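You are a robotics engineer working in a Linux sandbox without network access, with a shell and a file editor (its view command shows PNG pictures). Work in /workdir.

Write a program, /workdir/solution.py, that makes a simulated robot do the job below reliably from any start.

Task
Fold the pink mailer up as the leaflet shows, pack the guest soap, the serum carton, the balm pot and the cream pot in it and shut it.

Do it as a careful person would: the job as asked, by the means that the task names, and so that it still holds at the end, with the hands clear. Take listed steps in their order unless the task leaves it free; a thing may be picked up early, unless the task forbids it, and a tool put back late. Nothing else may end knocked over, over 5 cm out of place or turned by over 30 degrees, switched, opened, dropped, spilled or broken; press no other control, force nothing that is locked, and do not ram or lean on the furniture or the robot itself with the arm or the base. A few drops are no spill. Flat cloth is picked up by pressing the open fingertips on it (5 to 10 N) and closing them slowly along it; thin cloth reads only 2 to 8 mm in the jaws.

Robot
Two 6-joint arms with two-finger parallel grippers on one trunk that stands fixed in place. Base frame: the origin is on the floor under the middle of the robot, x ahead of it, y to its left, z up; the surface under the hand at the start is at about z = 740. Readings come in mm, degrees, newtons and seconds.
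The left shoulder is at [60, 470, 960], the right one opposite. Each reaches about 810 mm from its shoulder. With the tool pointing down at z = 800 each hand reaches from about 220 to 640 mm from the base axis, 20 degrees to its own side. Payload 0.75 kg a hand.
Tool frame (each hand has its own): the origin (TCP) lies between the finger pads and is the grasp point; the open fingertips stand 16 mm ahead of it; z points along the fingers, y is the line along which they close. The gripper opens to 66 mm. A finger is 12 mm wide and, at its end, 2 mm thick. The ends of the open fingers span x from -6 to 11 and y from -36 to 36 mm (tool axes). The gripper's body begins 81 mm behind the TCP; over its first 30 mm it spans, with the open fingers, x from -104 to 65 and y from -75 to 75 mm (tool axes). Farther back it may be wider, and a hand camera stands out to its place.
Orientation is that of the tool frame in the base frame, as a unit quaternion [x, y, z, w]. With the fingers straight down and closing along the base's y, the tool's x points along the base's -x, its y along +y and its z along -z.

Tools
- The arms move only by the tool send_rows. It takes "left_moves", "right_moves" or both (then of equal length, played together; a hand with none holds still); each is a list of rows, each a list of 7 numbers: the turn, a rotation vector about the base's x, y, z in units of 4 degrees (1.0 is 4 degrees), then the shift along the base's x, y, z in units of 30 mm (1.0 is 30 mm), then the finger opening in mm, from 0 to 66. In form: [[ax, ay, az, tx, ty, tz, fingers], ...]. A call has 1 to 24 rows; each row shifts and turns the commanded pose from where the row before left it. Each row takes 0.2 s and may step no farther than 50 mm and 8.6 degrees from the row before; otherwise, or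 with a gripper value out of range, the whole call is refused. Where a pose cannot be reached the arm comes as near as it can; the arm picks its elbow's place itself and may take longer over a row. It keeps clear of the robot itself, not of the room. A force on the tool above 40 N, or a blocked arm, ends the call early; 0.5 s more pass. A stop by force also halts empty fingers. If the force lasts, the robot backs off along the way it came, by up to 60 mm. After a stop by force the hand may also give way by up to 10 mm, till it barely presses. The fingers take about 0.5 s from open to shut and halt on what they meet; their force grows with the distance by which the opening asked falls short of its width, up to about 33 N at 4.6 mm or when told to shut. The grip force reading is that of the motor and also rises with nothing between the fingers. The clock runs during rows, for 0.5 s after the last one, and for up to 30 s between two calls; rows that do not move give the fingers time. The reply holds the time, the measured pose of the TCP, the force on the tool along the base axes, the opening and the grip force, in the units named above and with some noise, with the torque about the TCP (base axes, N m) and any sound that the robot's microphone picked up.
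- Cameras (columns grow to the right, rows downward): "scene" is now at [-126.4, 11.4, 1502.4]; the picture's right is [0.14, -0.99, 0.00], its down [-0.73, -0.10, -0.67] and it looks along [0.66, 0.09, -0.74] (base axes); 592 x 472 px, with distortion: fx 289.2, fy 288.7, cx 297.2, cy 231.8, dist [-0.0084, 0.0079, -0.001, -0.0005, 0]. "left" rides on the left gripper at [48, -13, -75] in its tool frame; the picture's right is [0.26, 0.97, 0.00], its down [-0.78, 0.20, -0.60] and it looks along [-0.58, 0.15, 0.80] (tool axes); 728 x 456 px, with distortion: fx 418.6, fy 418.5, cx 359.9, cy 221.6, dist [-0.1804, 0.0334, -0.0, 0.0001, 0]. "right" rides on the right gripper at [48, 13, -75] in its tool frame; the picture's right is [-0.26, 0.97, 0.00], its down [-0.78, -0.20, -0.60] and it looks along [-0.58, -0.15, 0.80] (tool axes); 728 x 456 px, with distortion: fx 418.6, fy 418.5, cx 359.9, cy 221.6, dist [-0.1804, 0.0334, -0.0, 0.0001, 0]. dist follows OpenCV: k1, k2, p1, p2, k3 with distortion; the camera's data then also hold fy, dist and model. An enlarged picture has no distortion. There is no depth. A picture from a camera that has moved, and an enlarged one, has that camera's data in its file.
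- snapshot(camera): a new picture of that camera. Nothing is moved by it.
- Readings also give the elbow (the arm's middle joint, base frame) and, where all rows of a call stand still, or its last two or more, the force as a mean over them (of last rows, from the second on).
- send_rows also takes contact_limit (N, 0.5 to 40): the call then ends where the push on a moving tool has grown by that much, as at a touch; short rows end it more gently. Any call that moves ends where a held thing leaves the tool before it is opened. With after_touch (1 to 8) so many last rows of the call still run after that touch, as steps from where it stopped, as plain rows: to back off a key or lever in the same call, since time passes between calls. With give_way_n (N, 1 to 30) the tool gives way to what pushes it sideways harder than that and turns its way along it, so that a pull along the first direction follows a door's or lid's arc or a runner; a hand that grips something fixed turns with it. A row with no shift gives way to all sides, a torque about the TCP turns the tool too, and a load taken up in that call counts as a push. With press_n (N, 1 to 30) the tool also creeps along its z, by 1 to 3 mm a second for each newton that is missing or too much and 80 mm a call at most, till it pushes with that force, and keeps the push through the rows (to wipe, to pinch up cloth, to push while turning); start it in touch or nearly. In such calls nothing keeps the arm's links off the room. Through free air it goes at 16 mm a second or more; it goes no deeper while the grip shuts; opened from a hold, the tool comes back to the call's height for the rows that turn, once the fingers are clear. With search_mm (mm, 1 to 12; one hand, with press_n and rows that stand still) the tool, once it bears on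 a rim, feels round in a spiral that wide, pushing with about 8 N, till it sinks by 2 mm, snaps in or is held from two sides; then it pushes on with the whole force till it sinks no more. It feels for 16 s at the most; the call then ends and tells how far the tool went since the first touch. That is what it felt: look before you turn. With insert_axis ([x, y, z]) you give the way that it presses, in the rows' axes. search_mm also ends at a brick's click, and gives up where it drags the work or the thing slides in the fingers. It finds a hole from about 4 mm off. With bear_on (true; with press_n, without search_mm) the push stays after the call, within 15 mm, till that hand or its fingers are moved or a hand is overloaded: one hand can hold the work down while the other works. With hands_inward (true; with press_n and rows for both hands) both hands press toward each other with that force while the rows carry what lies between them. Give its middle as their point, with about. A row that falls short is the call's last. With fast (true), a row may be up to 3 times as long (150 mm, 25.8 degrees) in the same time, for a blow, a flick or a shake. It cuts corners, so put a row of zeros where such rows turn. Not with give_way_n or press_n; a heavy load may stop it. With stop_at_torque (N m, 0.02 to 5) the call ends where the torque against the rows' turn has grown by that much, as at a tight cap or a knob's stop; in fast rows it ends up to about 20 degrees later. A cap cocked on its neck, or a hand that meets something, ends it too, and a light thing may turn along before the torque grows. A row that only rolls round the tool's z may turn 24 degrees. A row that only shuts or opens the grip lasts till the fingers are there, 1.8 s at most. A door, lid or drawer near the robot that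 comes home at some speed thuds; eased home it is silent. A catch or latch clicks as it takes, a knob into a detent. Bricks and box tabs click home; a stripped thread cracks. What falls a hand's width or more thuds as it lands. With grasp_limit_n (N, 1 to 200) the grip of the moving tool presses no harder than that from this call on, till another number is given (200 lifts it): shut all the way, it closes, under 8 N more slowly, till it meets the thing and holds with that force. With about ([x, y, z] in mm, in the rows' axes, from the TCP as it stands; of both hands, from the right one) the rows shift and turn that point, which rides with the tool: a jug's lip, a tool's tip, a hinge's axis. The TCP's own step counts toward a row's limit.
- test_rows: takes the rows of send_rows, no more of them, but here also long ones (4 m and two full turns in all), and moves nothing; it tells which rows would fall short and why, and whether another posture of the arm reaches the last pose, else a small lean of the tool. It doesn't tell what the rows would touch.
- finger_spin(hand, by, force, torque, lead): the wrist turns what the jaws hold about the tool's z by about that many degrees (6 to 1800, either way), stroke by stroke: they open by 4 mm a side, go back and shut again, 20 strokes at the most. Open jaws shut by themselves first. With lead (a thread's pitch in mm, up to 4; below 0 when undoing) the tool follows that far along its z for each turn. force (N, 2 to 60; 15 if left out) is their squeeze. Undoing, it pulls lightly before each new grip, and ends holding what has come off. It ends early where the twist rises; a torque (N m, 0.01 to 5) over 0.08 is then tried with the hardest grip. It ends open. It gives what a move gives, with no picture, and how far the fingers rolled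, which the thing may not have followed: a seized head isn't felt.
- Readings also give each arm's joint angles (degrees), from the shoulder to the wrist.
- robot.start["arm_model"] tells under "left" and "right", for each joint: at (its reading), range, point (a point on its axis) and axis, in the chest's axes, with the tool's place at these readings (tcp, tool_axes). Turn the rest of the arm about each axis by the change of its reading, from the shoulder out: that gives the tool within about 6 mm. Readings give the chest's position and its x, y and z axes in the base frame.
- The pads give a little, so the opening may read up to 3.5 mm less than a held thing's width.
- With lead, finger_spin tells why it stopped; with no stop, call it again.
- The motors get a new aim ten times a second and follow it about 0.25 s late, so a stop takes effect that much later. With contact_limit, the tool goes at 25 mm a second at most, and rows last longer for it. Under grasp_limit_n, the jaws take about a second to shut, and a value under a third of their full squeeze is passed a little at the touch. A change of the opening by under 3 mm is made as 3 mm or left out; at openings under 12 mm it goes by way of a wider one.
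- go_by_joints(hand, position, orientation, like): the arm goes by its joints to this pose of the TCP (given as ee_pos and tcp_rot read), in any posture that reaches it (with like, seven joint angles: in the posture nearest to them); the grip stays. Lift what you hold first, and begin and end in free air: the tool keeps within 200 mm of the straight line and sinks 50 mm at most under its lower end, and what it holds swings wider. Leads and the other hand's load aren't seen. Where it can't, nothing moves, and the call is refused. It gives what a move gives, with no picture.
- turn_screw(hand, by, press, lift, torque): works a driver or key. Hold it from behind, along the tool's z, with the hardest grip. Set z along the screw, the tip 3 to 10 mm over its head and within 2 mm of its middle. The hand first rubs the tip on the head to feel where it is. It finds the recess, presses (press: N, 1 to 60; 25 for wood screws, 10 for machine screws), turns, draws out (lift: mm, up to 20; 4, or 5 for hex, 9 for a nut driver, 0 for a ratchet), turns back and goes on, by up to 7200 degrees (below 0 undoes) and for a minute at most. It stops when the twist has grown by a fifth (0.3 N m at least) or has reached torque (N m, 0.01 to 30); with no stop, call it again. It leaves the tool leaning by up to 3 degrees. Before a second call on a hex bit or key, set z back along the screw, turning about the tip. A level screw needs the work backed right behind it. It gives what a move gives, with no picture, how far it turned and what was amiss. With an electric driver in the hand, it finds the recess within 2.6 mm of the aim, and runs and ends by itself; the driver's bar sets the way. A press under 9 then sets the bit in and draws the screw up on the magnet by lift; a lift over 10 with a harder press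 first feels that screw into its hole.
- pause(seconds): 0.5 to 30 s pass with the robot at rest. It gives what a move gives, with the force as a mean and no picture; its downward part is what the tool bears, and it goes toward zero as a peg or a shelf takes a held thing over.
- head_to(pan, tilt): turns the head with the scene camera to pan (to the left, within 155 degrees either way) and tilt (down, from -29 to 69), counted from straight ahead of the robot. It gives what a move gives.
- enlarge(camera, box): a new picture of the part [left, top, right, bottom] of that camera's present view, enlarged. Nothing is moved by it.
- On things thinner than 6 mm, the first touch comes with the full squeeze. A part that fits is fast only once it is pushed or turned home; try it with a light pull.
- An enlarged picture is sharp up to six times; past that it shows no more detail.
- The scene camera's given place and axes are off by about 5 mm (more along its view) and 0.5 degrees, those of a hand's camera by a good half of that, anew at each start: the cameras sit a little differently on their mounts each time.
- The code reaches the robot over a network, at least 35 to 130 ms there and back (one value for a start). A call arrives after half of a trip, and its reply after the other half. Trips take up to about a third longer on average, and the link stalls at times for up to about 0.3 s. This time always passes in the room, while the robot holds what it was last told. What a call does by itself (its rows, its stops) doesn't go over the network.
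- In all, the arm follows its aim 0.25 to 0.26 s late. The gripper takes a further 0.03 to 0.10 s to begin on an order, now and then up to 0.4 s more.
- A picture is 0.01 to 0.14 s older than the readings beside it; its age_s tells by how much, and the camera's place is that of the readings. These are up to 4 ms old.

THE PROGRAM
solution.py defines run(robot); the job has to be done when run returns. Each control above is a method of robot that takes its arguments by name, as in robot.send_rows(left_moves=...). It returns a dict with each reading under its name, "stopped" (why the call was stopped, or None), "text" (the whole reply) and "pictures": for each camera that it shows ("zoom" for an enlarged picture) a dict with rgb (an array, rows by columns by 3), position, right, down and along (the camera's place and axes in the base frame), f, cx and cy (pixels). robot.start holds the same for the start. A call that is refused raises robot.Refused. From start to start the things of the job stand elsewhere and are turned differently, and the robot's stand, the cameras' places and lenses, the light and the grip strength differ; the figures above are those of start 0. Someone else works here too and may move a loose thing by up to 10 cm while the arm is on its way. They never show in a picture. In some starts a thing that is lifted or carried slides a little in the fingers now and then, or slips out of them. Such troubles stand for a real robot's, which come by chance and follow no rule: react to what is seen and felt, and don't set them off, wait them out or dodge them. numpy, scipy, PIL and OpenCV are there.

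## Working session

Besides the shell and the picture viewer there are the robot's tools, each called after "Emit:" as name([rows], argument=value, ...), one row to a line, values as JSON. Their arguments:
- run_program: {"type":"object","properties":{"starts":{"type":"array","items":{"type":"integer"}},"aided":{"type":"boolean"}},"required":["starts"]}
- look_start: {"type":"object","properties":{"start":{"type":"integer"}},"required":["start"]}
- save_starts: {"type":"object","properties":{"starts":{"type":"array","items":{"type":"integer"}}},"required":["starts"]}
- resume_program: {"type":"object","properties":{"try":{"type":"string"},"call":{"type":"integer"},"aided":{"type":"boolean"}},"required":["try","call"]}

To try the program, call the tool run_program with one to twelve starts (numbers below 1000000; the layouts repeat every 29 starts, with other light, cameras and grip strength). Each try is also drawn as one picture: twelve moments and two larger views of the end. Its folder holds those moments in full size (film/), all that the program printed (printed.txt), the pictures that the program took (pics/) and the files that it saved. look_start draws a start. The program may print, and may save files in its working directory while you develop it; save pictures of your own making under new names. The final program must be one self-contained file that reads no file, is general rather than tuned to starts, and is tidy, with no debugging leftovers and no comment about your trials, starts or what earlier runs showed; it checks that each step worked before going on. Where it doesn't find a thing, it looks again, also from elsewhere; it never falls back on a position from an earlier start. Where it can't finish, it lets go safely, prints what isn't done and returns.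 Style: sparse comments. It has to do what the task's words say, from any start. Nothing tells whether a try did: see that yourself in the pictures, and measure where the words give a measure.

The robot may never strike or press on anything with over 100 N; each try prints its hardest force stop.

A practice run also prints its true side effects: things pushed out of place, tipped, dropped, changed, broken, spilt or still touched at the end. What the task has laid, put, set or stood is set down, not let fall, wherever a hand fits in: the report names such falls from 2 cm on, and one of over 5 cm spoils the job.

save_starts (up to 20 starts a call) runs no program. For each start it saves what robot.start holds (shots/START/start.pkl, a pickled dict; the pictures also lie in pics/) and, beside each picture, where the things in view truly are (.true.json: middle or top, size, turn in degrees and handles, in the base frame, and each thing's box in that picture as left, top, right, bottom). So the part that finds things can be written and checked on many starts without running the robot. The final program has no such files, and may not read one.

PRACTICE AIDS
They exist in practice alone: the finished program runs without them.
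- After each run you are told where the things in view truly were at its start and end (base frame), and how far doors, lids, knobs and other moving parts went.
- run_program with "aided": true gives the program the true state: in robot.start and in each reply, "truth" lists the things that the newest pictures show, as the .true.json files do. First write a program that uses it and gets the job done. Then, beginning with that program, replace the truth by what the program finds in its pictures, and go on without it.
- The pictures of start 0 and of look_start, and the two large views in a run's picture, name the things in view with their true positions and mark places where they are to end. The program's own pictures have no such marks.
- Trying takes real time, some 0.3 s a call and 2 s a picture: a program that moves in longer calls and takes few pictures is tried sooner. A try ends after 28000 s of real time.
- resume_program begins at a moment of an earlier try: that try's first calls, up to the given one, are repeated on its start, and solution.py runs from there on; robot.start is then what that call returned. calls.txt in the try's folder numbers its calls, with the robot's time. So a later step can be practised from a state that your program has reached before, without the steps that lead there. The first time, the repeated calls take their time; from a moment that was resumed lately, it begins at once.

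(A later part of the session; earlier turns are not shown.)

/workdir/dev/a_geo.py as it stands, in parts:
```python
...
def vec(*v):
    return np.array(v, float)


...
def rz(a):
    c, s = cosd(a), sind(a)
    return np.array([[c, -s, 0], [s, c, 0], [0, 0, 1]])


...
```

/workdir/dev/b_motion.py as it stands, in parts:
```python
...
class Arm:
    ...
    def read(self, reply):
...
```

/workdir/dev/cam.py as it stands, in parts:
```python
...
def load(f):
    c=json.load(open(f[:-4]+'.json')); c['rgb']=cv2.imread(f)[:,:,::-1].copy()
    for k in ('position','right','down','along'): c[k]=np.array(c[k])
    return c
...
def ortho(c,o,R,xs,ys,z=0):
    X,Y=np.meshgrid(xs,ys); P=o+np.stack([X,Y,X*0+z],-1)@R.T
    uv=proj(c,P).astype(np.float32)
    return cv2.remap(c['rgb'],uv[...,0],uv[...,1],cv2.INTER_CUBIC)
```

```bash
cd /workdir && cat dev/c_model.py dev/d_vis.py dev/e_cal.py dev/z_dev.py dev/mk.sh dev/o.sh
```

```text
# ---------------------------------------------------------------- the mailer
# Its frame: origin under the middle of the base, x along it to the right, y to the back.

CARD = 2.8


def mirrored(half):
    return half + [(-x, y) for x, y in half[::-1]]


def panels():
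    """name: (parent, a point of the crease, the way out from it, outline), all in the flat blank."""
    ear = [(90, 60.1), (138.8, 60.1), (142.5, 63.8), (142.5, 96.6), (117.7, 110.5), (90, 112.2)]
    found = {
        'base': (None, (0, 0), (0, 1), mirrored([(93.3, -56.5), (93.3, 56.5)])),
        'front': ('base', (0, -56.5), (0, -1),
                  mirrored([(90, -56.5), (90, -114.3), (11, -114.3), (9.5, -108.8), (5.5, -104.8), (.1, -103.3)])),
        'back': ('base', (0, 56.5), (0, 1), mirrored([(90, 56.5), (90, 114.7)])),
        'lid': ('back', (0, 114.7), (0, 1), mirrored([(82.3, 114.7), (82.3, 223.9)])),
        'tuck': ('lid', (0, 223.9), (0, 1),
                 mirrored([(77.4, 223.9), (77.4, 254), (75.7, 262.3), (70.6, 269.7), (64, 274), (55.5, 275.8)]))}
    for side, k in SIDE.items():
        for name, parent, crease, outline in (
                ('front ear', 'front', 90, [(x, -y) for x, y in ear]),
                ('back ear', 'back', 90, ear),
                ('outer', 'base', 93.3, [(93.3, -57.8), (151.4, -57.8), (151.4, 57.8), (93.3, 57.8)]),
                ('top', side + ' outer', 151.4, [(151.4, -53.9), (158.2, -53.6), (158.2, 53.6), (151.4, 53.9)]),
                ('inner', side + ' top', 158.2, [(158.2, -53.6), (214.4, -50.6), (214.4, 50.6), (158.2, 53.6)]),
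                ('wing', 'lid', 82.3, [(82.3, 117.8), (90.2, 119), (98.5, 122.9), (107, 129.5), (115, 138.4),
                                       (123, 149.7), (131, 163.5), (131, 200.1), (82.3, 217.2)])):
            found[side + ' ' + name] = (parent, (-k * crease, 0), (-k, 0), [(-k * x, y) for x, y in outline])
    return found


PANELS = panels()


def fold(angles):
    """For each panel, the turn and shift that take it from the flat blank to its place."""
    frames = {}
    for name, (parent, crease, out, _) in PANELS.items():
        if parent is None:
            frames[name] = (np.eye(3), np.zeros(3))
            continue
        R0, t0 = frames[parent]
        R, c = rv(angles.get(name, 0) * vec(out[1], -out[0], 0)), vec(*crease, CARD / 2)
        frames[name] = (R0 @ R, t0 + R0 @ (c - R @ c))
    return frames


def frame(place):
    return rz(place[2]), vec(place[0], place[1], TABLE)


def tool(lean, camera):
    """Tool axes. lean: degrees by which the hand leans toward x and y; camera: bearing of the camera's side."""
    z = -rv(vec(-lean[1], lean[0], 0)) @ UP
    return aim(z, np.cross(z, vec(cosd(camera), sind(camera), 0)))


def tip_pose(place, p, R, gap=0.0, finger=0, force=(0, 0, 0)):
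    """The pose that puts a fingertip (-1, 1: by the tool's y; 0: between them) at p of the mailer's frame."""
    M, origin = frame(place)
    return Pose(origin + M @ (vec(*p) - R @ vec(0, finger * (gap / 2 + .5), 16.5)), M @ R, gap, M @ vec(*force))


# ---------------------------------------------------------------- seeing


BLANK_EDGES = [
    [(0, -103.3), (5.5, -104.8), (9.5, -108.8), (11, -114.3), (90, -114.3), (90.3, -112.2), (117.7, -110.5),
     (142.5, -96.6), (142.5, -63.8), (138.8, -60.1)],
    [(152.1, -53.9), (214.4, -50.6), (214.4, -41)], [(214.4, -18.5), (214.4, 18.5)],
    [(214.4, 41), (214.4, 50.6), (152.1, 53.9)],
    [(138.8, 60.1), (142.5, 63.8), (142.5, 96.6), (117.7, 110.5), (90.3, 112.2)],
    [(90.2, 119), (98.5, 122.9), (107, 129.5), (115, 138.4), (123, 149.7), (131, 163.5), (131, 200.1),
     (82.7, 217.2), (82.5, 223.9), (77.4, 224), (77.4, 254), (75.7, 262.3), (70.6, 269.7), (64, 274),
     (55.5, 275.8), (0, 275.8)],
    [(84.5, 17.7), (84.5, 41.7)], [(89.4, 41.7), (89.4, 17.7)],
    [(84.5, -41.7), (84.5, -17.7)], [(89.4, -17.7), (89.4, -41.7)]]


def blank_outline(step=4):
    points, normals = [], []
    for line in BLANK_EDGES:
        for a, b in zip(np.array(line, float), np.array(line[1:], float)):
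            length = np.linalg.norm(b - a)
            if length < 6:
                continue
            n, d = int(max(1, (length - 3) // step)), (b - a) / length
            for t in (np.arange(n) + .5) / n:
                p = a + d * (1.5 + t * (length - 3))
                for s in (1, -1):
                    points.append([s * p[0], p[1], CARD])
                    normals.append([s * d[1], -d[0], 0])
    return np.array(points), np.array(normals)


def sample(image, uv):
    u = uv.reshape(len(uv), -1, 2).astype(np.float32)
    got = cv2.remap(image, u[..., 0], u[..., 1], cv2.INTER_LINEAR, borderMode=cv2.BORDER_REPLICATE)
    return got.reshape(uv.shape[:-1] + image.shape[2:])


class View:
    """A picture with its lens and the pose of its camera."""

    def __init__(self, picture):
        self.rgb = np.asarray(picture['rgb'])
        self.size = vec(*self.rgb.shape[1::-1])
        self.focal = vec(picture['f'], picture.get('fy', picture['f']))
        self.centre = vec(picture['cx'], picture['cy'])
        self.dist = None if picture.get('dist') is None else np.array(picture['dist'], float)
        self.t = vec(*picture['position'])
        self.R = Rotation.from_matrix(np.stack([picture[k] for k in ('right', 'down', 'along')], 1)).as_matrix()
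        self.given = (self.t, self.R)

    def project(self, P, t=None, R=None):
        V = (P - (self.t if t is None else t)) @ (self.R if R is None else R)
        xy = V[..., :2] / np.maximum(V[..., 2:], 5)
        if self.dist is not None:
            k1, k2, p1, p2, k3 = self.dist
            x, y = xy[..., 0], xy[..., 1]
            r = np.minimum(x * x + y * y, 2.5)
            s = 1 + r * (k1 + r * (k2 + r * k3))
            xy = np.stack([x * s + 2 * p1 * x * y + p2 * (r + 2 * x * x),
                           y * s + p1 * (r + 2 * y * y) + 2 * p2 * x * y], -1)
        return self.centre + self.focal * xy

    def inside(self, uv, margin=4):
        return np.all((uv > margin) & (uv < self.size - 1 - margin), -1)

    def box(self, P, radius):
        """The part of the picture that shows a ball round P."""
        half = min(radius * self.focal[0] / ((P - self.t) @ self.R[:, 2]), self.size[1] / 2) * self.size / self.size[1]
        low = np.clip(self.project(P) - half, 0, self.size - 2 * half)
        return [*low, *(low + 2 * half)]


def pink_and_blue(rgb):
    r, g, b = np.moveaxis(cv2.GaussianBlur(rgb.astype(np.float32), (0, 0), .8), 2, 0)
    pink = (r - g > .045 * r) & (b - g > .015 * r) & (r > .82 * b) & (r > 90) & (g > .55 * r)
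    blue = (b - r > .17 * b) & (g > r) & (b > g) & (b > 80)
    return pink, blue


def fit_blank(view, t, R):
    """The camera's pose in the frame of the flat blank, from a guess of it."""
    P, N = blank_outline()
    slot = (np.abs(P[:, 0]) < 90) & (np.abs(P[:, 1]) < 45)
    pink, blue = pink_and_blue(view.rgb)
    kind = cv2.GaussianBlur(pink.astype(np.float32) - blue, (0, 0), 1)
    red = view.rgb[..., 0].astype(np.float32)

    def pixels(x, Q):
        return view.project(Q, t + x[3:], R @ rv(x[:3]))

    x = np.zeros(6)
    for reach in (70, 45, 25, 14, 8, 4, 3, 3):
        uv = pixels(x, P)
        n = (pixels(x, P + np.cross(UP, N) * .5) - uv)[:, ::-1] * [1, -1]
        n /= np.linalg.norm(n, axis=1)[:, None] + 1e-9
        n *= np.sign(((pixels(x, P + N * .5) - uv) * n).sum(1))[:, None]
        if reach > 4:
            s = np.arange(-reach - 4, reach + 5.)
            v = sample(kind, uv[:, None] + s[:, None] * n[:, None])
            g, s = v[:, :-8] - v[:, 8:], s[4:-4]
            g = (g > 1.3) * (g - .3 * np.abs(s) / reach)
            w = (g > 0) & (np.abs(s - s[g.argmax(1), None]) < 5)
            ok = (g.max(1) > 0) & ~slot
        else:
            s = np.arange(-reach, reach + .01, .25)
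            v = sample(red, uv[:, None] + s[:, None] * n[:, None])
            g, s = v[:, :-4] - v[:, 4:], s[2:-2]
            w = np.maximum(g - .6 * g.max(1)[:, None], 0) * (np.abs(s - s[g.argmax(1), None]) < 1.7)
            beyond = np.where(slot, sample(red, uv + 7 * n) > 70, sample(kind, uv + 7 * n) < -.3)
            ok = (g.max(1) > 6) & (sample(kind, uv - 3 * n) > .5) & beyond
        ok &= view.inside(uv)
        if ok.sum() < 30:
            return None
        edge = (uv + ((w * s).sum(1) / (w.sum(1) + 1e-6))[:, None] * n)[ok]
        prior = vec(.1, .1, .1, .03, .03, .03) * (reach if reach > 4 else .3)
        fit = least_squares(lambda y: np.r_[((pixels(y, P[ok]) - edge) * n[ok]).sum(1), y * prior], x,
                            loss='cauchy', f_scale=max(.4, reach / 6), max_nfev=12)
        x = fit.x
    good = (np.abs(fit.fun[:-6]) < .8).sum()
    if good < 70 or good < .7 * ok.sum():
        return None
    return t + x[3:], R @ rv(x[:3]), fit.jac.T @ fit.jac


def hand_camera(side, q, offset, mount, given):
    """True pose of a hand's camera from its given pose."""
    (p0, R0), (p1, R1) = fk(side, q), fk(side, q + offset)
    turn = R1 @ R0.T
    return p1 + turn @ (given[0] - p0) + R1 @ mount[:3], turn @ given[1] @ rv(mount[3:])


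def fit_arms(shots, guess):
    """Joint offsets and camera mounts of both arms and the blank's x, y and yaw, from views of the blank."""
    spread = np.tile(vec(1.5, .3, .4, 3, 1.5, 3, 3, 3, 3, .3, .3, .3), 2)
    first = {'left': 0, 'right': 12}

    def misfit(x):
        origin, M = vec(x[24], x[25], TABLE), rz(x[26])
        out = [x[:24] / spread]
        for side, q, given, (t, R, weight) in shots:
            k = first[side]
            tc, Rc = hand_camera(side, q, x[k:k + 6], x[k + 6:k + 12], given)
            out.append(weight @ np.r_[logr(R.T @ M.T @ Rc), (tc - origin) @ M - t])
        return np.concatenate(out)

    floor = np.diag(vec(.06, .06, .06, .35, .35, .35) ** 2)
    shots = [(s, q, g, (t, R, np.linalg.cholesky(np.linalg.inv(.25 * np.linalg.inv(info) + floor)).T))
             for s, q, g, (t, R, info) in shots]
    fit = least_squares(misfit, np.r_[np.zeros(24), guess], loss='soft_l1', f_scale=2)
    return {s: fit.x[k:k + 12] for s, k in first.items()}, fit.x[24:], np.sqrt(np.mean(fit.fun[24:] ** 2))


HAND_POINTS = np.array([[0, 35, 16], [0, -35, 16], [-110, 22, -90], [-110, -22, -90], [-85, 0, -135], [66, 13, -85],
                        [66, -13, -85], [20, 75, -75], [-20, 75, -75], [20, -75, -75], [-20, -75, -75],
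                        [0, 30, -200], [0, -30, -200]], float)
PARK = {s: Pose(vec(330, 450 * k, 1060), DOWN, 66) for s, k in SIDE.items()}


def survey_poses(side, place):
    """Varied postures whose camera shows the blank."""
    M, origin, k = rz(place[2]), vec(place[0], place[1], TABLE), SIDE[side]
    eye, sight = vec(49, -13 * k, -75), unit([-.45, .13 * k, .9])
    rng, found = np.random.default_rng(0), []
    for _ in range(6000):
        R = rz(rng.uniform(-180, 180)) @ ry(rng.uniform(0, 55)) @ rz(rng.uniform(-180, 180)) @ DOWN
        if (R @ sight)[2] > -.7:
            continue
        p = origin + M @ vec(0, 35, 0) - R @ (sight * rng.uniform(280, 350) + eye)
        q, B = ik(side, p, R), p + HAND_POINTS @ R.T
        if q is None or slack(q) < 12 or q[4] < 25 or abs(q[3]) > 70 or abs(q[5]) > 130 or B[:, 2].min() < 860:
            continue
        if np.any((B[:, 0] < 220) & (B[:, 2] < 900)) or np.any((B[:, 0] > 430) & (B[:, 1] > 20) & (B[:, 2] < 1050)):
            continue
        found.append((q, Pose(p, R, 66)))
        if len(found) == 150:
            break
    Q = np.array([q for q, _ in found]) * vec(1, 1, 1, 1.5, 1.5, .7)
    chosen = [int(np.linalg.norm(Q - Q.mean(0), axis=1).argmin())]
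    while len(chosen) < min(6, len(found)):
        chosen.append(int(np.linalg.norm(Q[:, None] - Q[chosen], axis=2).min(1).argmax()))
    return [found[i][1] for i in sorted(chosen, key=lambda i: Q[i, 5] * k)]


def calibrate(body, place):
    shots = []
    for side, arm in body.arms.items():
        for pose in survey_poses(side, place):
            body.swing({side: pose})
            view = View(body.look(side))
            M, origin = rz(place[2]), vec(place[0], place[1], TABLE)
            fit = fit_blank(view, (view.t - origin) @ M, M.T @ view.R)
            if fit is not None:
                shots.append((side, arm.q.copy(), view.given, fit))
        body.swing({side: PARK[side]})
    errors, place, rms = fit_arms(shots, place)
    for side, arm in body.arms.items():
        arm.offset, arm.mount = errors[side][:6], errors[side][6:]
        arm.goal = Pose(*fk(side, arm.target + arm.offset), 66)
    note('cal', len(shots), rms, errors, place)
    return place

import pickle, os, glob
np.set_printoptions(precision=2, suppress=True, linewidth=170)
_out=open('out.txt','a')
def note(*a): print(*a,file=_out,flush=True)
_call=Body.call; CALLS=[0]; LOG=[]
def _logged(self,name,**k):
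    r=_call(self,name,**k); CALLS[0]+=1; return r
Body.call=_logged
def checkpoint(body,tag,**extra):
    pickle.dump(dict(arms={s:{**{k:v for k,v in a.__dict__.items() if k!='lens'},'goal':a.goal.__dict__} for s,a in body.arms.items()},calls=CALLS[0],**extra),open(f'ck_{tag}.pkl','wb')); note('== checkpoint',tag,'call',CALLS[0])
def restore(robot,run,tag):
    d=pickle.load(open(glob.glob(f'/workdir/runs/{run}*/ck_{tag}.pkl')[0],'rb'))
    body=Body.__new__(Body); body.robot=robot; body.reply=robot.start; body.arms={}
    for s,v in d['arms'].items():
        a=Arm.__new__(Arm); a.__dict__.update(v); a.goal=Pose(**v['goal']); body.arms[s]=a
    CALLS[0]=d['calls']; return body,d
def thing(r,name):
    for t in r.get('truth') or []:
        if t['name']==name: return t
def angles(r):
    o=[f"{t['name'][12:].replace('left ','L').replace('right ','R').replace(' wall','').replace(' ','')}={t['now']:.0f}" for t in r.get('truth') or [] if 'now' in t and abs(t['now'])>=0.5]
    m=thing(r,'pink mailer')
    return ' '.join(o)+(f" | {m['centre']} {m['yaw']} t{m['tilt']}" if m else '')
SC=[]
def peek(body,place,tag,radius=150,at=(0,0,30)):
    if not SC: SC.append(View(body.look('scene')))
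    r=body.call('enlarge',camera='scene',box=[int(v) for v in SC[0].box(vec(place[0],place[1],TABLE)+rz(place[2])@vec(*at),radius)])
    M=rz(place[2])
    note(CALLS[0],tag,angles(r),*[f"{s[0]}: miss{(a.miss()@M).round(1)} F{(a.felt@M).round(0)} g{a.gap:.0f}" for s,a in body.arms.items() if a.pose()[0][2]<980])
    im=r['pictures']['zoom']['rgb'][:,:,::-1].copy(); os.makedirs('v',exist_ok=True); cv2.imwrite(f'v/{CALLS[0]:03d}_{tag.replace(" ","_")}.png',im)
    return r
def begin(robot):
    body=Body(robot); m=thing(robot.start,'pink mailer')
    for s in SIDE: body.home(s,PARK[s])
    place=calibrate(body,vec(m['centre'][0],m['centre'][1],m['yaw']))
    checkpoint(body,'cal',place=place); return body,place
def hpeek(body,place,side,tag,P=None,radius=25):
    a=body.arms[side]; M=rz(place[2]); O=vec(place[0],place[1],TABLE)
    if P is None: r=body.call('snapshot',camera=side); im=r['pictures'][side]['rgb']
    else:
        if not hasattr(a,'lens'): a.lens=View(body.look(side)); a.lens.rel=((a.lens.t-a.read_pose[0])@a.read_pose[1],a.read_pose[1].T@a.lens.R)
        a.lens.t,a.lens.R=a.lens.rel
        r=body.call('enlarge',camera=side,box=[int(v) for v in a.lens.box(vec(*P),radius)]); im=r['pictures']['zoom']['rgb']
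    p,R=a.pose()
    note(CALLS[0],tag,angles(r),f"P{((p+R@vec(*(P if P is not None else (0,0,16.5)))-O)@M).round(1)} miss{(a.miss()@M).round(1)} F{(a.felt@M).round(0)} g{a.gap:.1f}")
    os.makedirs('v',exist_ok=True); cv2.imwrite(f'v/{CALLS[0]:03d}_{tag.replace(" ","_")}.png',im[:,:,::-1].copy())
    return r
#!/bin/bash
cd /workdir/dev; cat [a-y]_*.py z_dev.py $1 > ../solution.py; python3 -m py_compile ../solution.py
#!/bin/bash
d=$(ls -d /workdir/runs/* | tail -1); echo $d; cut -c1-${1:-260} $d/out.txt; tail -n 4 $d/printed.txt | cut -c1-300
```

```bash
cd /workdir && cat dev/off.py dev/t1.py dev/e8.py dev/e9.py dev/cam.py dev/mont.py dev/plot.py; ls runs; nproc; free -g
```

```text
# offline design checks
import glob
for f in sorted(glob.glob('/workdir/dev/[a-y]_*.py')): exec(open(f).read())
from scipy.spatial import cKDTree
np.set_printoptions(precision=1,suppress=True,linewidth=170)
def boxpts(x,y,z,st=7):
    g=[np.linspace(a,b,max(2,int(abs(b-a)/st)+1)) for a,b in (x,y,z)]
    P=np.stack(np.meshgrid(*g,indexing='ij'),-1); m=np.ones(P.shape[:3],bool); m[1:-1,1:-1,1:-1]=False
    return P[m]
def handpts(side,gap):
    parts={}
    F=[]
    for z in np.arange(16,-73,-4.):
        o=np.interp(-z,[-16,0,20,35,50,73],[2,7.5,17,23,26,26]); i=np.interp(-z,[-16,0,20,72],[0,.5,3,7]); w=np.interp(-z,[-16,50,73],[5.5,27,20])
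        for s in(1,-1): F+=[[x,s*(gap/2+y),z] for x in np.linspace(-w,w,5) for y in (i,o)]
    parts['finger']=np.array(F)
    parts['rail']=boxpts((-20,20),(-75,75),(-73,-97)); parts['motor']=boxpts((-32,32),(-35,35),(-97,-215))
    parts['d405']=np.vstack([boxpts((-110,-62),(-22,22),(-87,-133)),boxpts((-62,-20),(-15,15),(-100,-125))])
    c=-13*SIDE[side]; parts['cube']=boxpts((25,66),(c-12,c+12),(-76,-98))
    return parts
def cloud(side,pose):
    parts={k:pose.p+v@pose.R.T for k,v in handpts(side,pose.gap).items()}
    q=ik(side,pose.p,pose.R)
    if q is not None:
        _,_,P,A=chain(side,q); E,W=P[2],P[3]; a=unit(np.cross(A[3],UP)); b=np.cross(A[3],a)
        parts['fore']=np.array([W+(E-W)*t+28*(cosd(u)*a+sind(u)*b) for t in np.linspace(0,1,30) for u in range(0,360,45)])
    return q,parts
def panelpts(place,angles,st=3):
    M,O=frame(place); out={}
    for n,(R,t) in fold(angles).items():
        poly=np.array(PANELS[n][3],np.float32); lo,hi=poly.min(0),poly.max(0)
        G=[(x,y,1.4) for x in np.linspace(lo[0],hi[0],int((hi[0]-lo[0])/st)+2) for y in np.linspace(lo[1],hi[1],int((hi[1]-lo[1])/st)+2) if cv2.pointPolygonTest(poly,(float(x),float(y)),True)>-.2]
        out[n]=O+(np.array(G)@R.T+t)@M.T
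    return out
def check(tag,poses,place=None,angles=None,near=8):
    msg=[];C={}
    for s,p in poses.items():
        q,parts=cloud(s,p); C[s]=parts; allp=np.vstack(list(parts.values()))
        W=np.linalg.norm(p.p-HAND*p.R[:,2]-shoulder(s))
        plate=np.hypot(np.maximum(allp[:,0]-170,0),np.maximum(allp[:,2]-850,0)).min()
        low=min(v[:,2].min() for k,v in parts.items() if k!='finger')-TABLE
        msg.append(f"{s[0]}: W{W:.0f} q{None if q is None else q[3:].round(0)} plate{plate:.0f}"+(f" low{low:.0f}" if low<40 else ''))
        if angles is not None:
            for n,P in panelpts(place,angles).items():
                T=cKDTree(P)
                for k,v in parts.items():
                    d=T.query(v)[0].min()-1.4
                    if d<near: msg.append(f"{k}/{n}:{d:.0f}")
    if len(C)==2:
        best=min((cKDTree(a).query(b)[0].min(),k,l) for k,a in C['left'].items() for l,b in C['right'].items())
        msg.append(f"hands {best[0]:.0f} {best[1]}/{best[2]}")
    print(tag,'|',' '.join(msg))
from off import *
C=vec(385,-110,-120)
T=lambda *a,**k: tip_pose(C,*a,**k)
for cam in (0,180):
  for hc in (0,90,180,270):
    H=T((-60,15,3),tool((-20,-10),hc))
    check(f'front scoop cam{cam} hc{hc}',{'left':H,'right':T((50,-116,0),tool((0,-5),cam),62,1 if cam==0 else -1)},C,{})
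for cam in (0,180):
    check(f'tuck scoop cam{cam}',{'right':T((40,278,0),tool((0,5),cam),62,-1 if cam==0 else 1)})
    check(f'wing scoop cam{cam}',{'right':T((100,213,0),tool((2,5),cam-19.5),62,-1 if cam==0 else 1)})
for cam in (90,270):
    check(f'right scoop cam{cam}',{'right':T((218,0,0),tool((5,0),cam),62,1 if cam==90 else -1)})
    check(f'left scoop cam{cam}',{'left':T((-218,0,0),tool((-5,0),cam),62,-1 if cam==90 else 1)})
    check(f'left roll cam{cam}',{'left':T((-85,-10,10),tool((0,-10),cam),10)})
    check(f'right roll cam{cam}',{'right':T((85,-10,10),tool((0,-10),cam),10)})
print(tool((0,0),0),tool((0,0),90))
def run(robot):
    body,d=restore(robot,'018','up'); place=d['place']
    M=rz(place[2]); O=vec(place[0],place[1],TABLE)
    def at(p,R,gap=0,force=(0,0,0),f=0):
        return Pose(O+M@(vec(*p)-R@vec(0,f*(gap/2+.5),16.5)),M@R,gap,M@vec(*force))
    R=aim([-sind(0),0,-cosd(0)],[-1,0,0])
    if abs(ik('right',at([150,80,60],R).p,M@R)[5])>110: R=R@rz(180)
    def P(t):
        r=body.call('snapshot',camera='right'); note(t,body.reply['time'],angles(r))
    def arc(a,r=38,s=1): 
        return at(vec(88,80,1.4)+r*vec(cosd(a),0,sind(a))+s*4*vec(sind(a),0,-cosd(a)),R,0)
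    def sweep(a,b,s=1): body.go({'right':[arc(x,s=s) for x in np.linspace(a,b,6)]},step=10)
    def off(): 
        g=body.arms['right'].goal; body.go({'right':[g.but(M@vec(25,0,0)),at([150,80,70],R,40)]})
    def on(a): body.go({'right':[at([165,80,50],R),at([165,80,max(10,36*sind(a)-12)],R),arc(a+6,50)]})
    rest=29
    for top,hold in ((100,0),(100,5),(100,20),(100,30),(140,0),(140,30)):
        on(rest); sweep(rest+10,top); P(f'fold {top} {hold}')
        if hold: body.call('pause',seconds=hold)
        rest=top*.55-8; sweep(top-10,rest+5); off(); P('   rest')
    body.call('pause',seconds=30); P('later')
    for low in (60,35,12):
        body.go({'right':[at([55,80,70],R),at([55,80,35],R)]}); sweep(110,low,-1); P(f'open {low}')
        sweep(low+10,110,-1); body.go({'right':[at([55,80,70],R),at([150,80,70],R,40)]}); P('   rest')
    body.call('pause',seconds=30); P('later')
def run(robot):
    body=Body(robot); rng=np.random.default_rng(1); log=[]
    C={'left':vec(400,130,900),'right':vec(400,-250,900)}
    for s in SIDE: body.home(s,PARK[s])
    for s,a in body.arms.items(): a.play[:]=0; a.sag[:]=0
    old=Arm.row
    def row(self,goal):
        r=old(self,goal); log.append(('row',self.side,ik(self.side,*self.command,like=self.q))); return r
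    Arm.row=row
    def rec(tag):
        for s,a in body.arms.items(): log.append(('read',s,a.q.copy(),tag,body.reply['time'],a.felt.copy(),body.reply[s+'_torque']))
    for big in range(8):
        goals={}
        for s in SIDE:
            while True:
                R=rz(rng.uniform(-180,180))@ry(rng.uniform(0,30))@rz(rng.uniform(-180,180))@DOWN
                p=C[s]+rng.uniform(-1,1,3)*vec(70,40,20); q=ik(s,p,R)
                if q is not None and slack(q)>25 and abs(q[5])<120 and q[4]>25 and R[1,2]*SIDE[s]<.1: break
            goals[s]=Pose(p,R,30)
        Arm.learn=lambda self:None
        body.swing(goals); rec('swing')
        for k in range(14):
            mag=rng.choice([3,8,20,40]); step=rng.choice([2,5,25]) if mag<40 else rng.choice([5,12,25])
            new={}
            for s,a in body.arms.items():
                d=unit(rng.normal(size=3)-(a.goal.p-goals[s].p)/25)*mag
                w=unit(rng.normal(size=3)-logr(a.goal.R@goals[s].R.T)/4)*rng.choice([0,0,mag/8])
                new[s]=Pose(a.goal.p+d,rv(w)@a.goal.R,30)
            body.go(new,step=step); rec((mag,step))
            if k%5==0: body.call('pause',seconds=1.5); rec('pause')
    pickle.dump(log,open('log.pkl','wb'))
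import numpy as np, cv2, json, glob, pickle
from scipy.spatial.transform import Rotation as Rot
def rv(v): return Rot.from_rotvec(np.radians(v)).as_matrix()
def rz(a): return rv([0,0,a])
def load(f):
    c=json.load(open(f[:-4]+'.json')); c['rgb']=cv2.imread(f)[:,:,::-1].copy()
    for k in ('position','right','down','along'): c[k]=np.array(c[k])
    return c
def proj(c,P):
    v=np.asarray(P,float)-c['position']; z=v@c['along']; x=(v@c['right'])/z; y=(v@c['down'])/z
    if c.get('dist') is not None:
        k1,k2,p1,p2,k3=c['dist']; r=x*x+y*y; s=1+r*(k1+r*(k2+r*k3))
        x,y=x*s+2*p1*x*y+p2*(r+2*x*x),y*s+p1*(r+2*y*y)+2*p2*x*y
    return np.stack([c['cx']+c['f']*x,c['cy']+c.get('fy',c['f'])*y],-1)
def ortho(c,o,R,xs,ys,z=0):
    X,Y=np.meshgrid(xs,ys); P=o+np.stack([X,Y,X*0+z],-1)@R.T
    uv=proj(c,P).astype(np.float32)
    return cv2.remap(c['rgb'],uv[...,0],uv[...,1],cv2.INTER_CUBIC)
import cv2, numpy as np, sys, glob, os
def mont(files,out,cols=3,w=592):
    ims=[]
    for f in files:
        im=cv2.imread(f); h=int(w*0.8)
        s=min(w/im.shape[1],h/im.shape[0]); im=cv2.resize(im,None,fx=s,fy=s,interpolation=cv2.INTER_AREA if s<1 else cv2.INTER_CUBIC)
        c=np.zeros((h,w,3),np.uint8); c[:im.shape[0],:im.shape[1]]=im[:h,:w]
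        cv2.putText(c,os.path.basename(f)[:-4],(4,18),0,0.6,(0,0,255),2); ims.append(c)
    while len(ims)%cols: ims.append(np.zeros_like(ims[0]))
    cv2.imwrite(out,np.vstack([np.hstack(ims[i:i+cols]) for i in range(0,len(ims),cols)]))
if __name__=='__main__':
    d=sorted(glob.glob('/workdir/runs/%s*'%sys.argv[1]))[-1]
    cols=int(sys.argv[2]); w=int(sys.argv[3]); fs=[]
    for p in sys.argv[4:]: fs+=sorted(glob.glob(f'{d}/pics/{p}.png')+glob.glob(f'{d}/{p}.png'))
    print(len(fs)); mont(fs,'/workdir/tmp/m.png',cols,w)
import cv2,numpy as np
def panel(x,y,c=None,title='',w=280,h=240,line=False):
    im=np.full((h,w,3),255,np.uint8); x=np.asarray(x,float);y=np.asarray(y,float)
    x0,x1,y0,y1=x.min(),x.max()+1e-9,y.min(),y.max()+1e-9
    X=lambda v:int(30+(v-x0)/(x1-x0)*(w-40)); Y=lambda v:int(h-16-(v-y0)/(y1-y0)*(h-36))
    if x0<0<x1: cv2.line(im,(X(0),0),(X(0),h),(200,)*3)
    if y0<0<y1: cv2.line(im,(0,Y(0)),(w,Y(0)),(200,)*3)
    c=np.zeros(len(x)) if c is None else np.asarray(c,float)
    col=cv2.applyColorMap((255*(c-c.min())/(np.ptp(c)+1e-9)).astype(np.uint8),cv2.COLORMAP_JET)[:,0]
    for i,(a,b,k) in enumerate(zip(x,y,col)):
        cv2.circle(im,(X(a),Y(b)),2,[int(v*.85) for v in k],-1)
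        if line and i: cv2.line(im,(X(x[i-1]),Y(y[i-1])),(X(a),Y(b)),(150,)*3)
    for t,p in ((title,(40,12)),(f'{y1:.2f}',(0,26)),(f'{y0:.2f}',(0,h-16)),(f'{x0:.1f}',(25,h-3)),(f'{x1:.1f}',(w-35,h-3))): cv2.putText(im,t,p,0,.38,(0,0,0),1)
    cv2.rectangle(im,(0,0),(w-1,h-1),(0,0,0)); return im
def grid(ps,cols,out='/workdir/tmp/a.png'):
    while len(ps)%cols: ps.append(np.zeros_like(ps[0]))
    cv2.imwrite(out,np.vstack([np.hstack(ps[i:i+cols]) for i in range(0,len(ps),cols)]))
003_start0
004_start10
005_start10
006_start2
006_start5
006_start9
007_start2
008_start18
009_start18
010_start18
011_start18
012_start18
013_start18
013_start47
013_start5
014_start18
015_start18
016_start18
017_start18
018_start18
019_start18
020_start18
021_start18
2
               total        used        free      shared  buff/cache   available
Mem:               3           0           3           0           0           3
Swap:              0           0           0
```

View /workdir/start0/pics/000_scene.png

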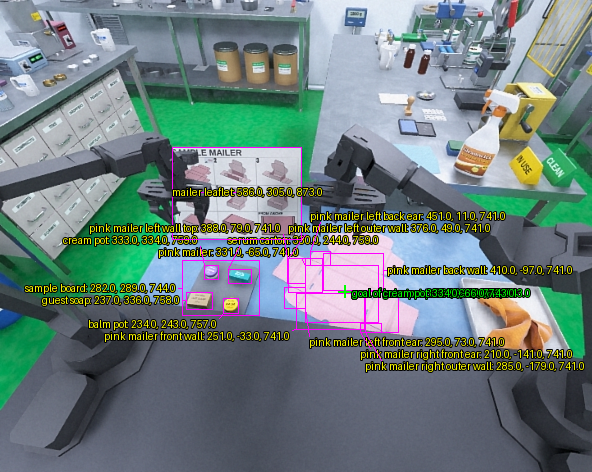

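```bash
cd /workdir && python3 - <<'E'
import json,glob
t=json.load(open(glob.glob('shots/0/pics/*scene.true.json')[0]))
for x in (t if isinstance(t,list) else t['things']):
    if 'pink mailer ' not in x['name']: print({k:v for k,v in x.items() if k!='box'})
E
cat > dev/t2.py <<'E'
from off import *
import json
def rect(t):
    c=t['centre'];s=t['size'];R=rz(t['yaw'])[:2,:2]
    return (np.array(c[:2])+np.array([[1,1],[1,-1],[-1,-1],[-1,1]])*np.array(s[:2])/2@R.T).astype(np.float32)
out=np.vstack([np.array(p[3]) for p in PANELS.values()]); 
dense=np.vstack([np.linspace(a,b,8) for p in PANELS.values() for a,b in zip(np.array(p[3]),np.roll(p[3],1,0))])
def clear(place,poly):
    P=place[:2]+dense@rz(place[2])[:2,:2].T
    return min(-cv2.pointPolygonTest(poly,(float(x),float(y)),True) for x,y in P)
C=vec(385,-110,-120)
for s in range(29):
    t=json.load(open(glob.glob(f'/workdir/shots/{s}/pics/*scene.true.json')[0])); t=t if isinstance(t,list) else t['things']
    d={x['name']:x for x in t}; m=d['pink mailer']; p0=vec(*m['centre'][:2],m['yaw'])
    print(s,p0,*[f"{n[:14]}: {clear(p0,rect(x)):.0f} {min(clear(p0+(C-p0)*u,rect(x)) for u in np.linspace(0,1,9)):.0f} {clear(C,rect(x)):.0f} |" for n,x in d.items() if 'mailer ' not in n+' ' and 'size' in x and x['size'][0]>70 or 'leaflet' in n])
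E
cd dev && python3 t2.py
```

```text
{'name': 'pink mailer', 'centre': [331.0, -65.0, 741.0], 'size': [186.0, 113.0, 3.0], 'yaw': -112.0, 'tilt': 0, 'foot_top_z': [740.0, 743.0]}
{'name': 'guest soap', 'centre': [237.0, 336.0, 758.0], 'size': [58.0, 38.0, 20.0], 'yaw': -89.0, 'tilt': 0, 'foot_top_z': [748.0, 768.0]}
{'name': 'serum carton', 'centre': [330.0, 244.0, 759.0], 'size': [62.0, 22.0, 22.0], 'yaw': -98.0, 'tilt': 0, 'foot_top_z': [748.0, 770.0]}
{'name': 'balm pot', 'centre': [234.0, 243.0, 757.0], 'size': [40.0, 40.0, 18.0], 'yaw': -83.0, 'tilt': 0, 'foot_top_z': [748.0, 766.0]}
{'name': 'cream pot', 'centre': [333.0, 334.0, 759.0], 'size': [38.0, 38.0, 22.0], 'yaw': -105.0, 'tilt': 0, 'foot_top_z': [748.0, 770.0]}
{'name': 'sample board', 'centre': [282.0, 289.0, 744.0], 'size': [180.0, 200.0, 8.0], 'yaw': -93.0, 'tilt': 0, 'foot_top_z': [740.0, 748.0]}
{'name': 'mailer leaflet', 'centre': [586.0, 305.0, 873.0], 'size': [420.0, 193.0, 265.0], 'yaw': -83.0, 'tilt': 0, 'foot_top_z': [740.0, 1005.0]}
0 [ 331.  -65. -112.] sample board: 42 42 117 | mailer leaflet: 53 13 21 |
1 [284. -92. -72.]
2 [ 330. -135.  -88.]
3 [360. -47. -75.]
4 [333. -45. -89.] mailer leaflet: 64 30 63 |
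5 [ 420. -138. -128.]
6 [ 320. -144. -104.] sample board: 90 56 68 | mailer leaflet: 128 23 23 |
7 [ 313.  -15. -106.] mailer leaflet: 70 35 68 | sample board: 51 51 159 |
8 [256. -89. -73.]
9 [ 356.  -55. -103.]
10 [ 440. -250. -117.] sample board: 157 18 18 |
11 [330. -57. -98.]
12 [277. -18. -76.]
13 [ 333.  -95. -110.] sample board: 155 155 211 | mailer leaflet: 42 11 11 |
14 [331. -92. -65.] sample board: 156 131 162 |
15 [303. -82. -95.]
16 [ 277.  -99. -107.] sample board: 100 100 146 |
17 [ 421. -128. -121.] sample board: 131 102 102 |
18 [367. -97. -98.] sample board: 68 67 113 | mailer leaflet: 55 23 23 |
19 [359. -59. -83.] sample board: 99 99 174 |
20 [ 411. -124. -116.] sample board: 55 48 48 |
21 [ 387.  -92. -108.]
22 [312. -99. -75.] sample board: 101 97 98 |
23 [ 351.  -99. -110.] sample board: 144 144 165 |
24 [257. -28. -62.]
25 [ 368. -130. -115.] sample board: 62 57 57 |
26 [ 401. -234.  -93.] sample board: 154 31 31 |
27 [ 371.  -96. -111.] sample board: 124 124 131 | mailer leaflet: 103 67 67 |
28 [ 437. -247. -103.]
```

```bash
cd /workdir/dev && python3 - <<'E'
s=open('t2.py').read()
s=s.replace("""t=json.load(open(glob.glob(f'/workdir/shots/{s}/pics/*scene.true.json')[0])); t=t if isinstance(t,list) else t['things']""",
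"""t=[json.load(open(f)) for f in glob.glob(f'/workdir/shots/{s}/pics/*.true.json')]; t=[x for u in t for x in (u if isinstance(u,list) else u['things'])]""")
open('t2.py','w').write(s)
E
python3 t2.py | sed 's/sample //;s/mailer //'
```

```text
0 [ 331.  -65. -112.] board: 42 42 117 | leaflet: 53 13 21 |
1 [284. -92. -72.]
2 [ 330. -135.  -88.]
3 [360. -47. -75.]
4 [333. -45. -89.] leaflet: 64 30 63 |
5 [ 420. -138. -128.]
6 [ 320. -144. -104.] board: 90 56 68 | leaflet: 128 23 23 |
7 [ 313.  -15. -106.] leaflet: 70 35 68 | board: 51 51 159 |
8 [256. -89. -73.]
9 [ 356.  -55. -103.]
10 [ 440. -250. -117.] board: 157 18 18 |
11 [330. -57. -98.]
12 [277. -18. -76.]
13 [ 333.  -95. -110.] board: 155 155 211 | leaflet: 42 11 11 |
14 [331. -92. -65.] board: 156 131 162 |
15 [303. -82. -95.]
16 [ 277.  -99. -107.] board: 100 100 146 |
17 [ 421. -128. -121.] board: 131 102 102 |
18 [367. -97. -98.] board: 68 67 113 | leaflet: 55 23 23 |
19 [359. -59. -83.] board: 99 99 174 |
20 [ 411. -124. -116.] board: 55 48 48 |
21 [ 387.  -92. -108.]
22 [312. -99. -75.] board: 101 97 98 |
23 [ 351.  -99. -110.] board: 144 144 165 |
24 [257. -28. -62.]
25 [ 368. -130. -115.] board: 62 57 57 |
26 [ 401. -234.  -93.] board: 154 31 31 |
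27 [ 371.  -96. -111.] board: 124 124 131 | leaflet: 103 67 67 |
28 [ 437. -247. -103.]
```

```bash
cd /workdir/dev && cat > t3.py <<'E'
from off import *
import json,cam
C=vec(385,-110,-120); ims=[]
for s in range(29):
    c=cam.load(glob.glob(f'/workdir/shots/{s}/pics/*scene.png')[0])
    xs=np.arange(520,-600,-4.); ys=np.arange(820,120,-4.)
    im=cam.ortho(c,vec(0,0,740),np.array([[0,1,0],[1,0,0],[0,0,1.]]),xs,ys)[:,:,::-1].copy()
    for p in PANELS.values():
        P=C[:2]+np.array(p[3])@rz(C[2])[:2,:2].T
        cv2.polylines(im,[np.c_[(520-P[:,1])/4,(820-P[:,0])/4].round().astype(np.int32)],True,(0,0,255),1)
    cv2.putText(im,str(s),(3,14),0,.5,(0,255,255),2); ims.append(im)
ims.append(ims[0]*0)
cv2.imwrite('/workdir/tmp/a.png',np.vstack([np.hstack(ims[i:i+5]) for i in range(0,30,5)]))
E
python3 t3.py
```

```text
(no output)
```

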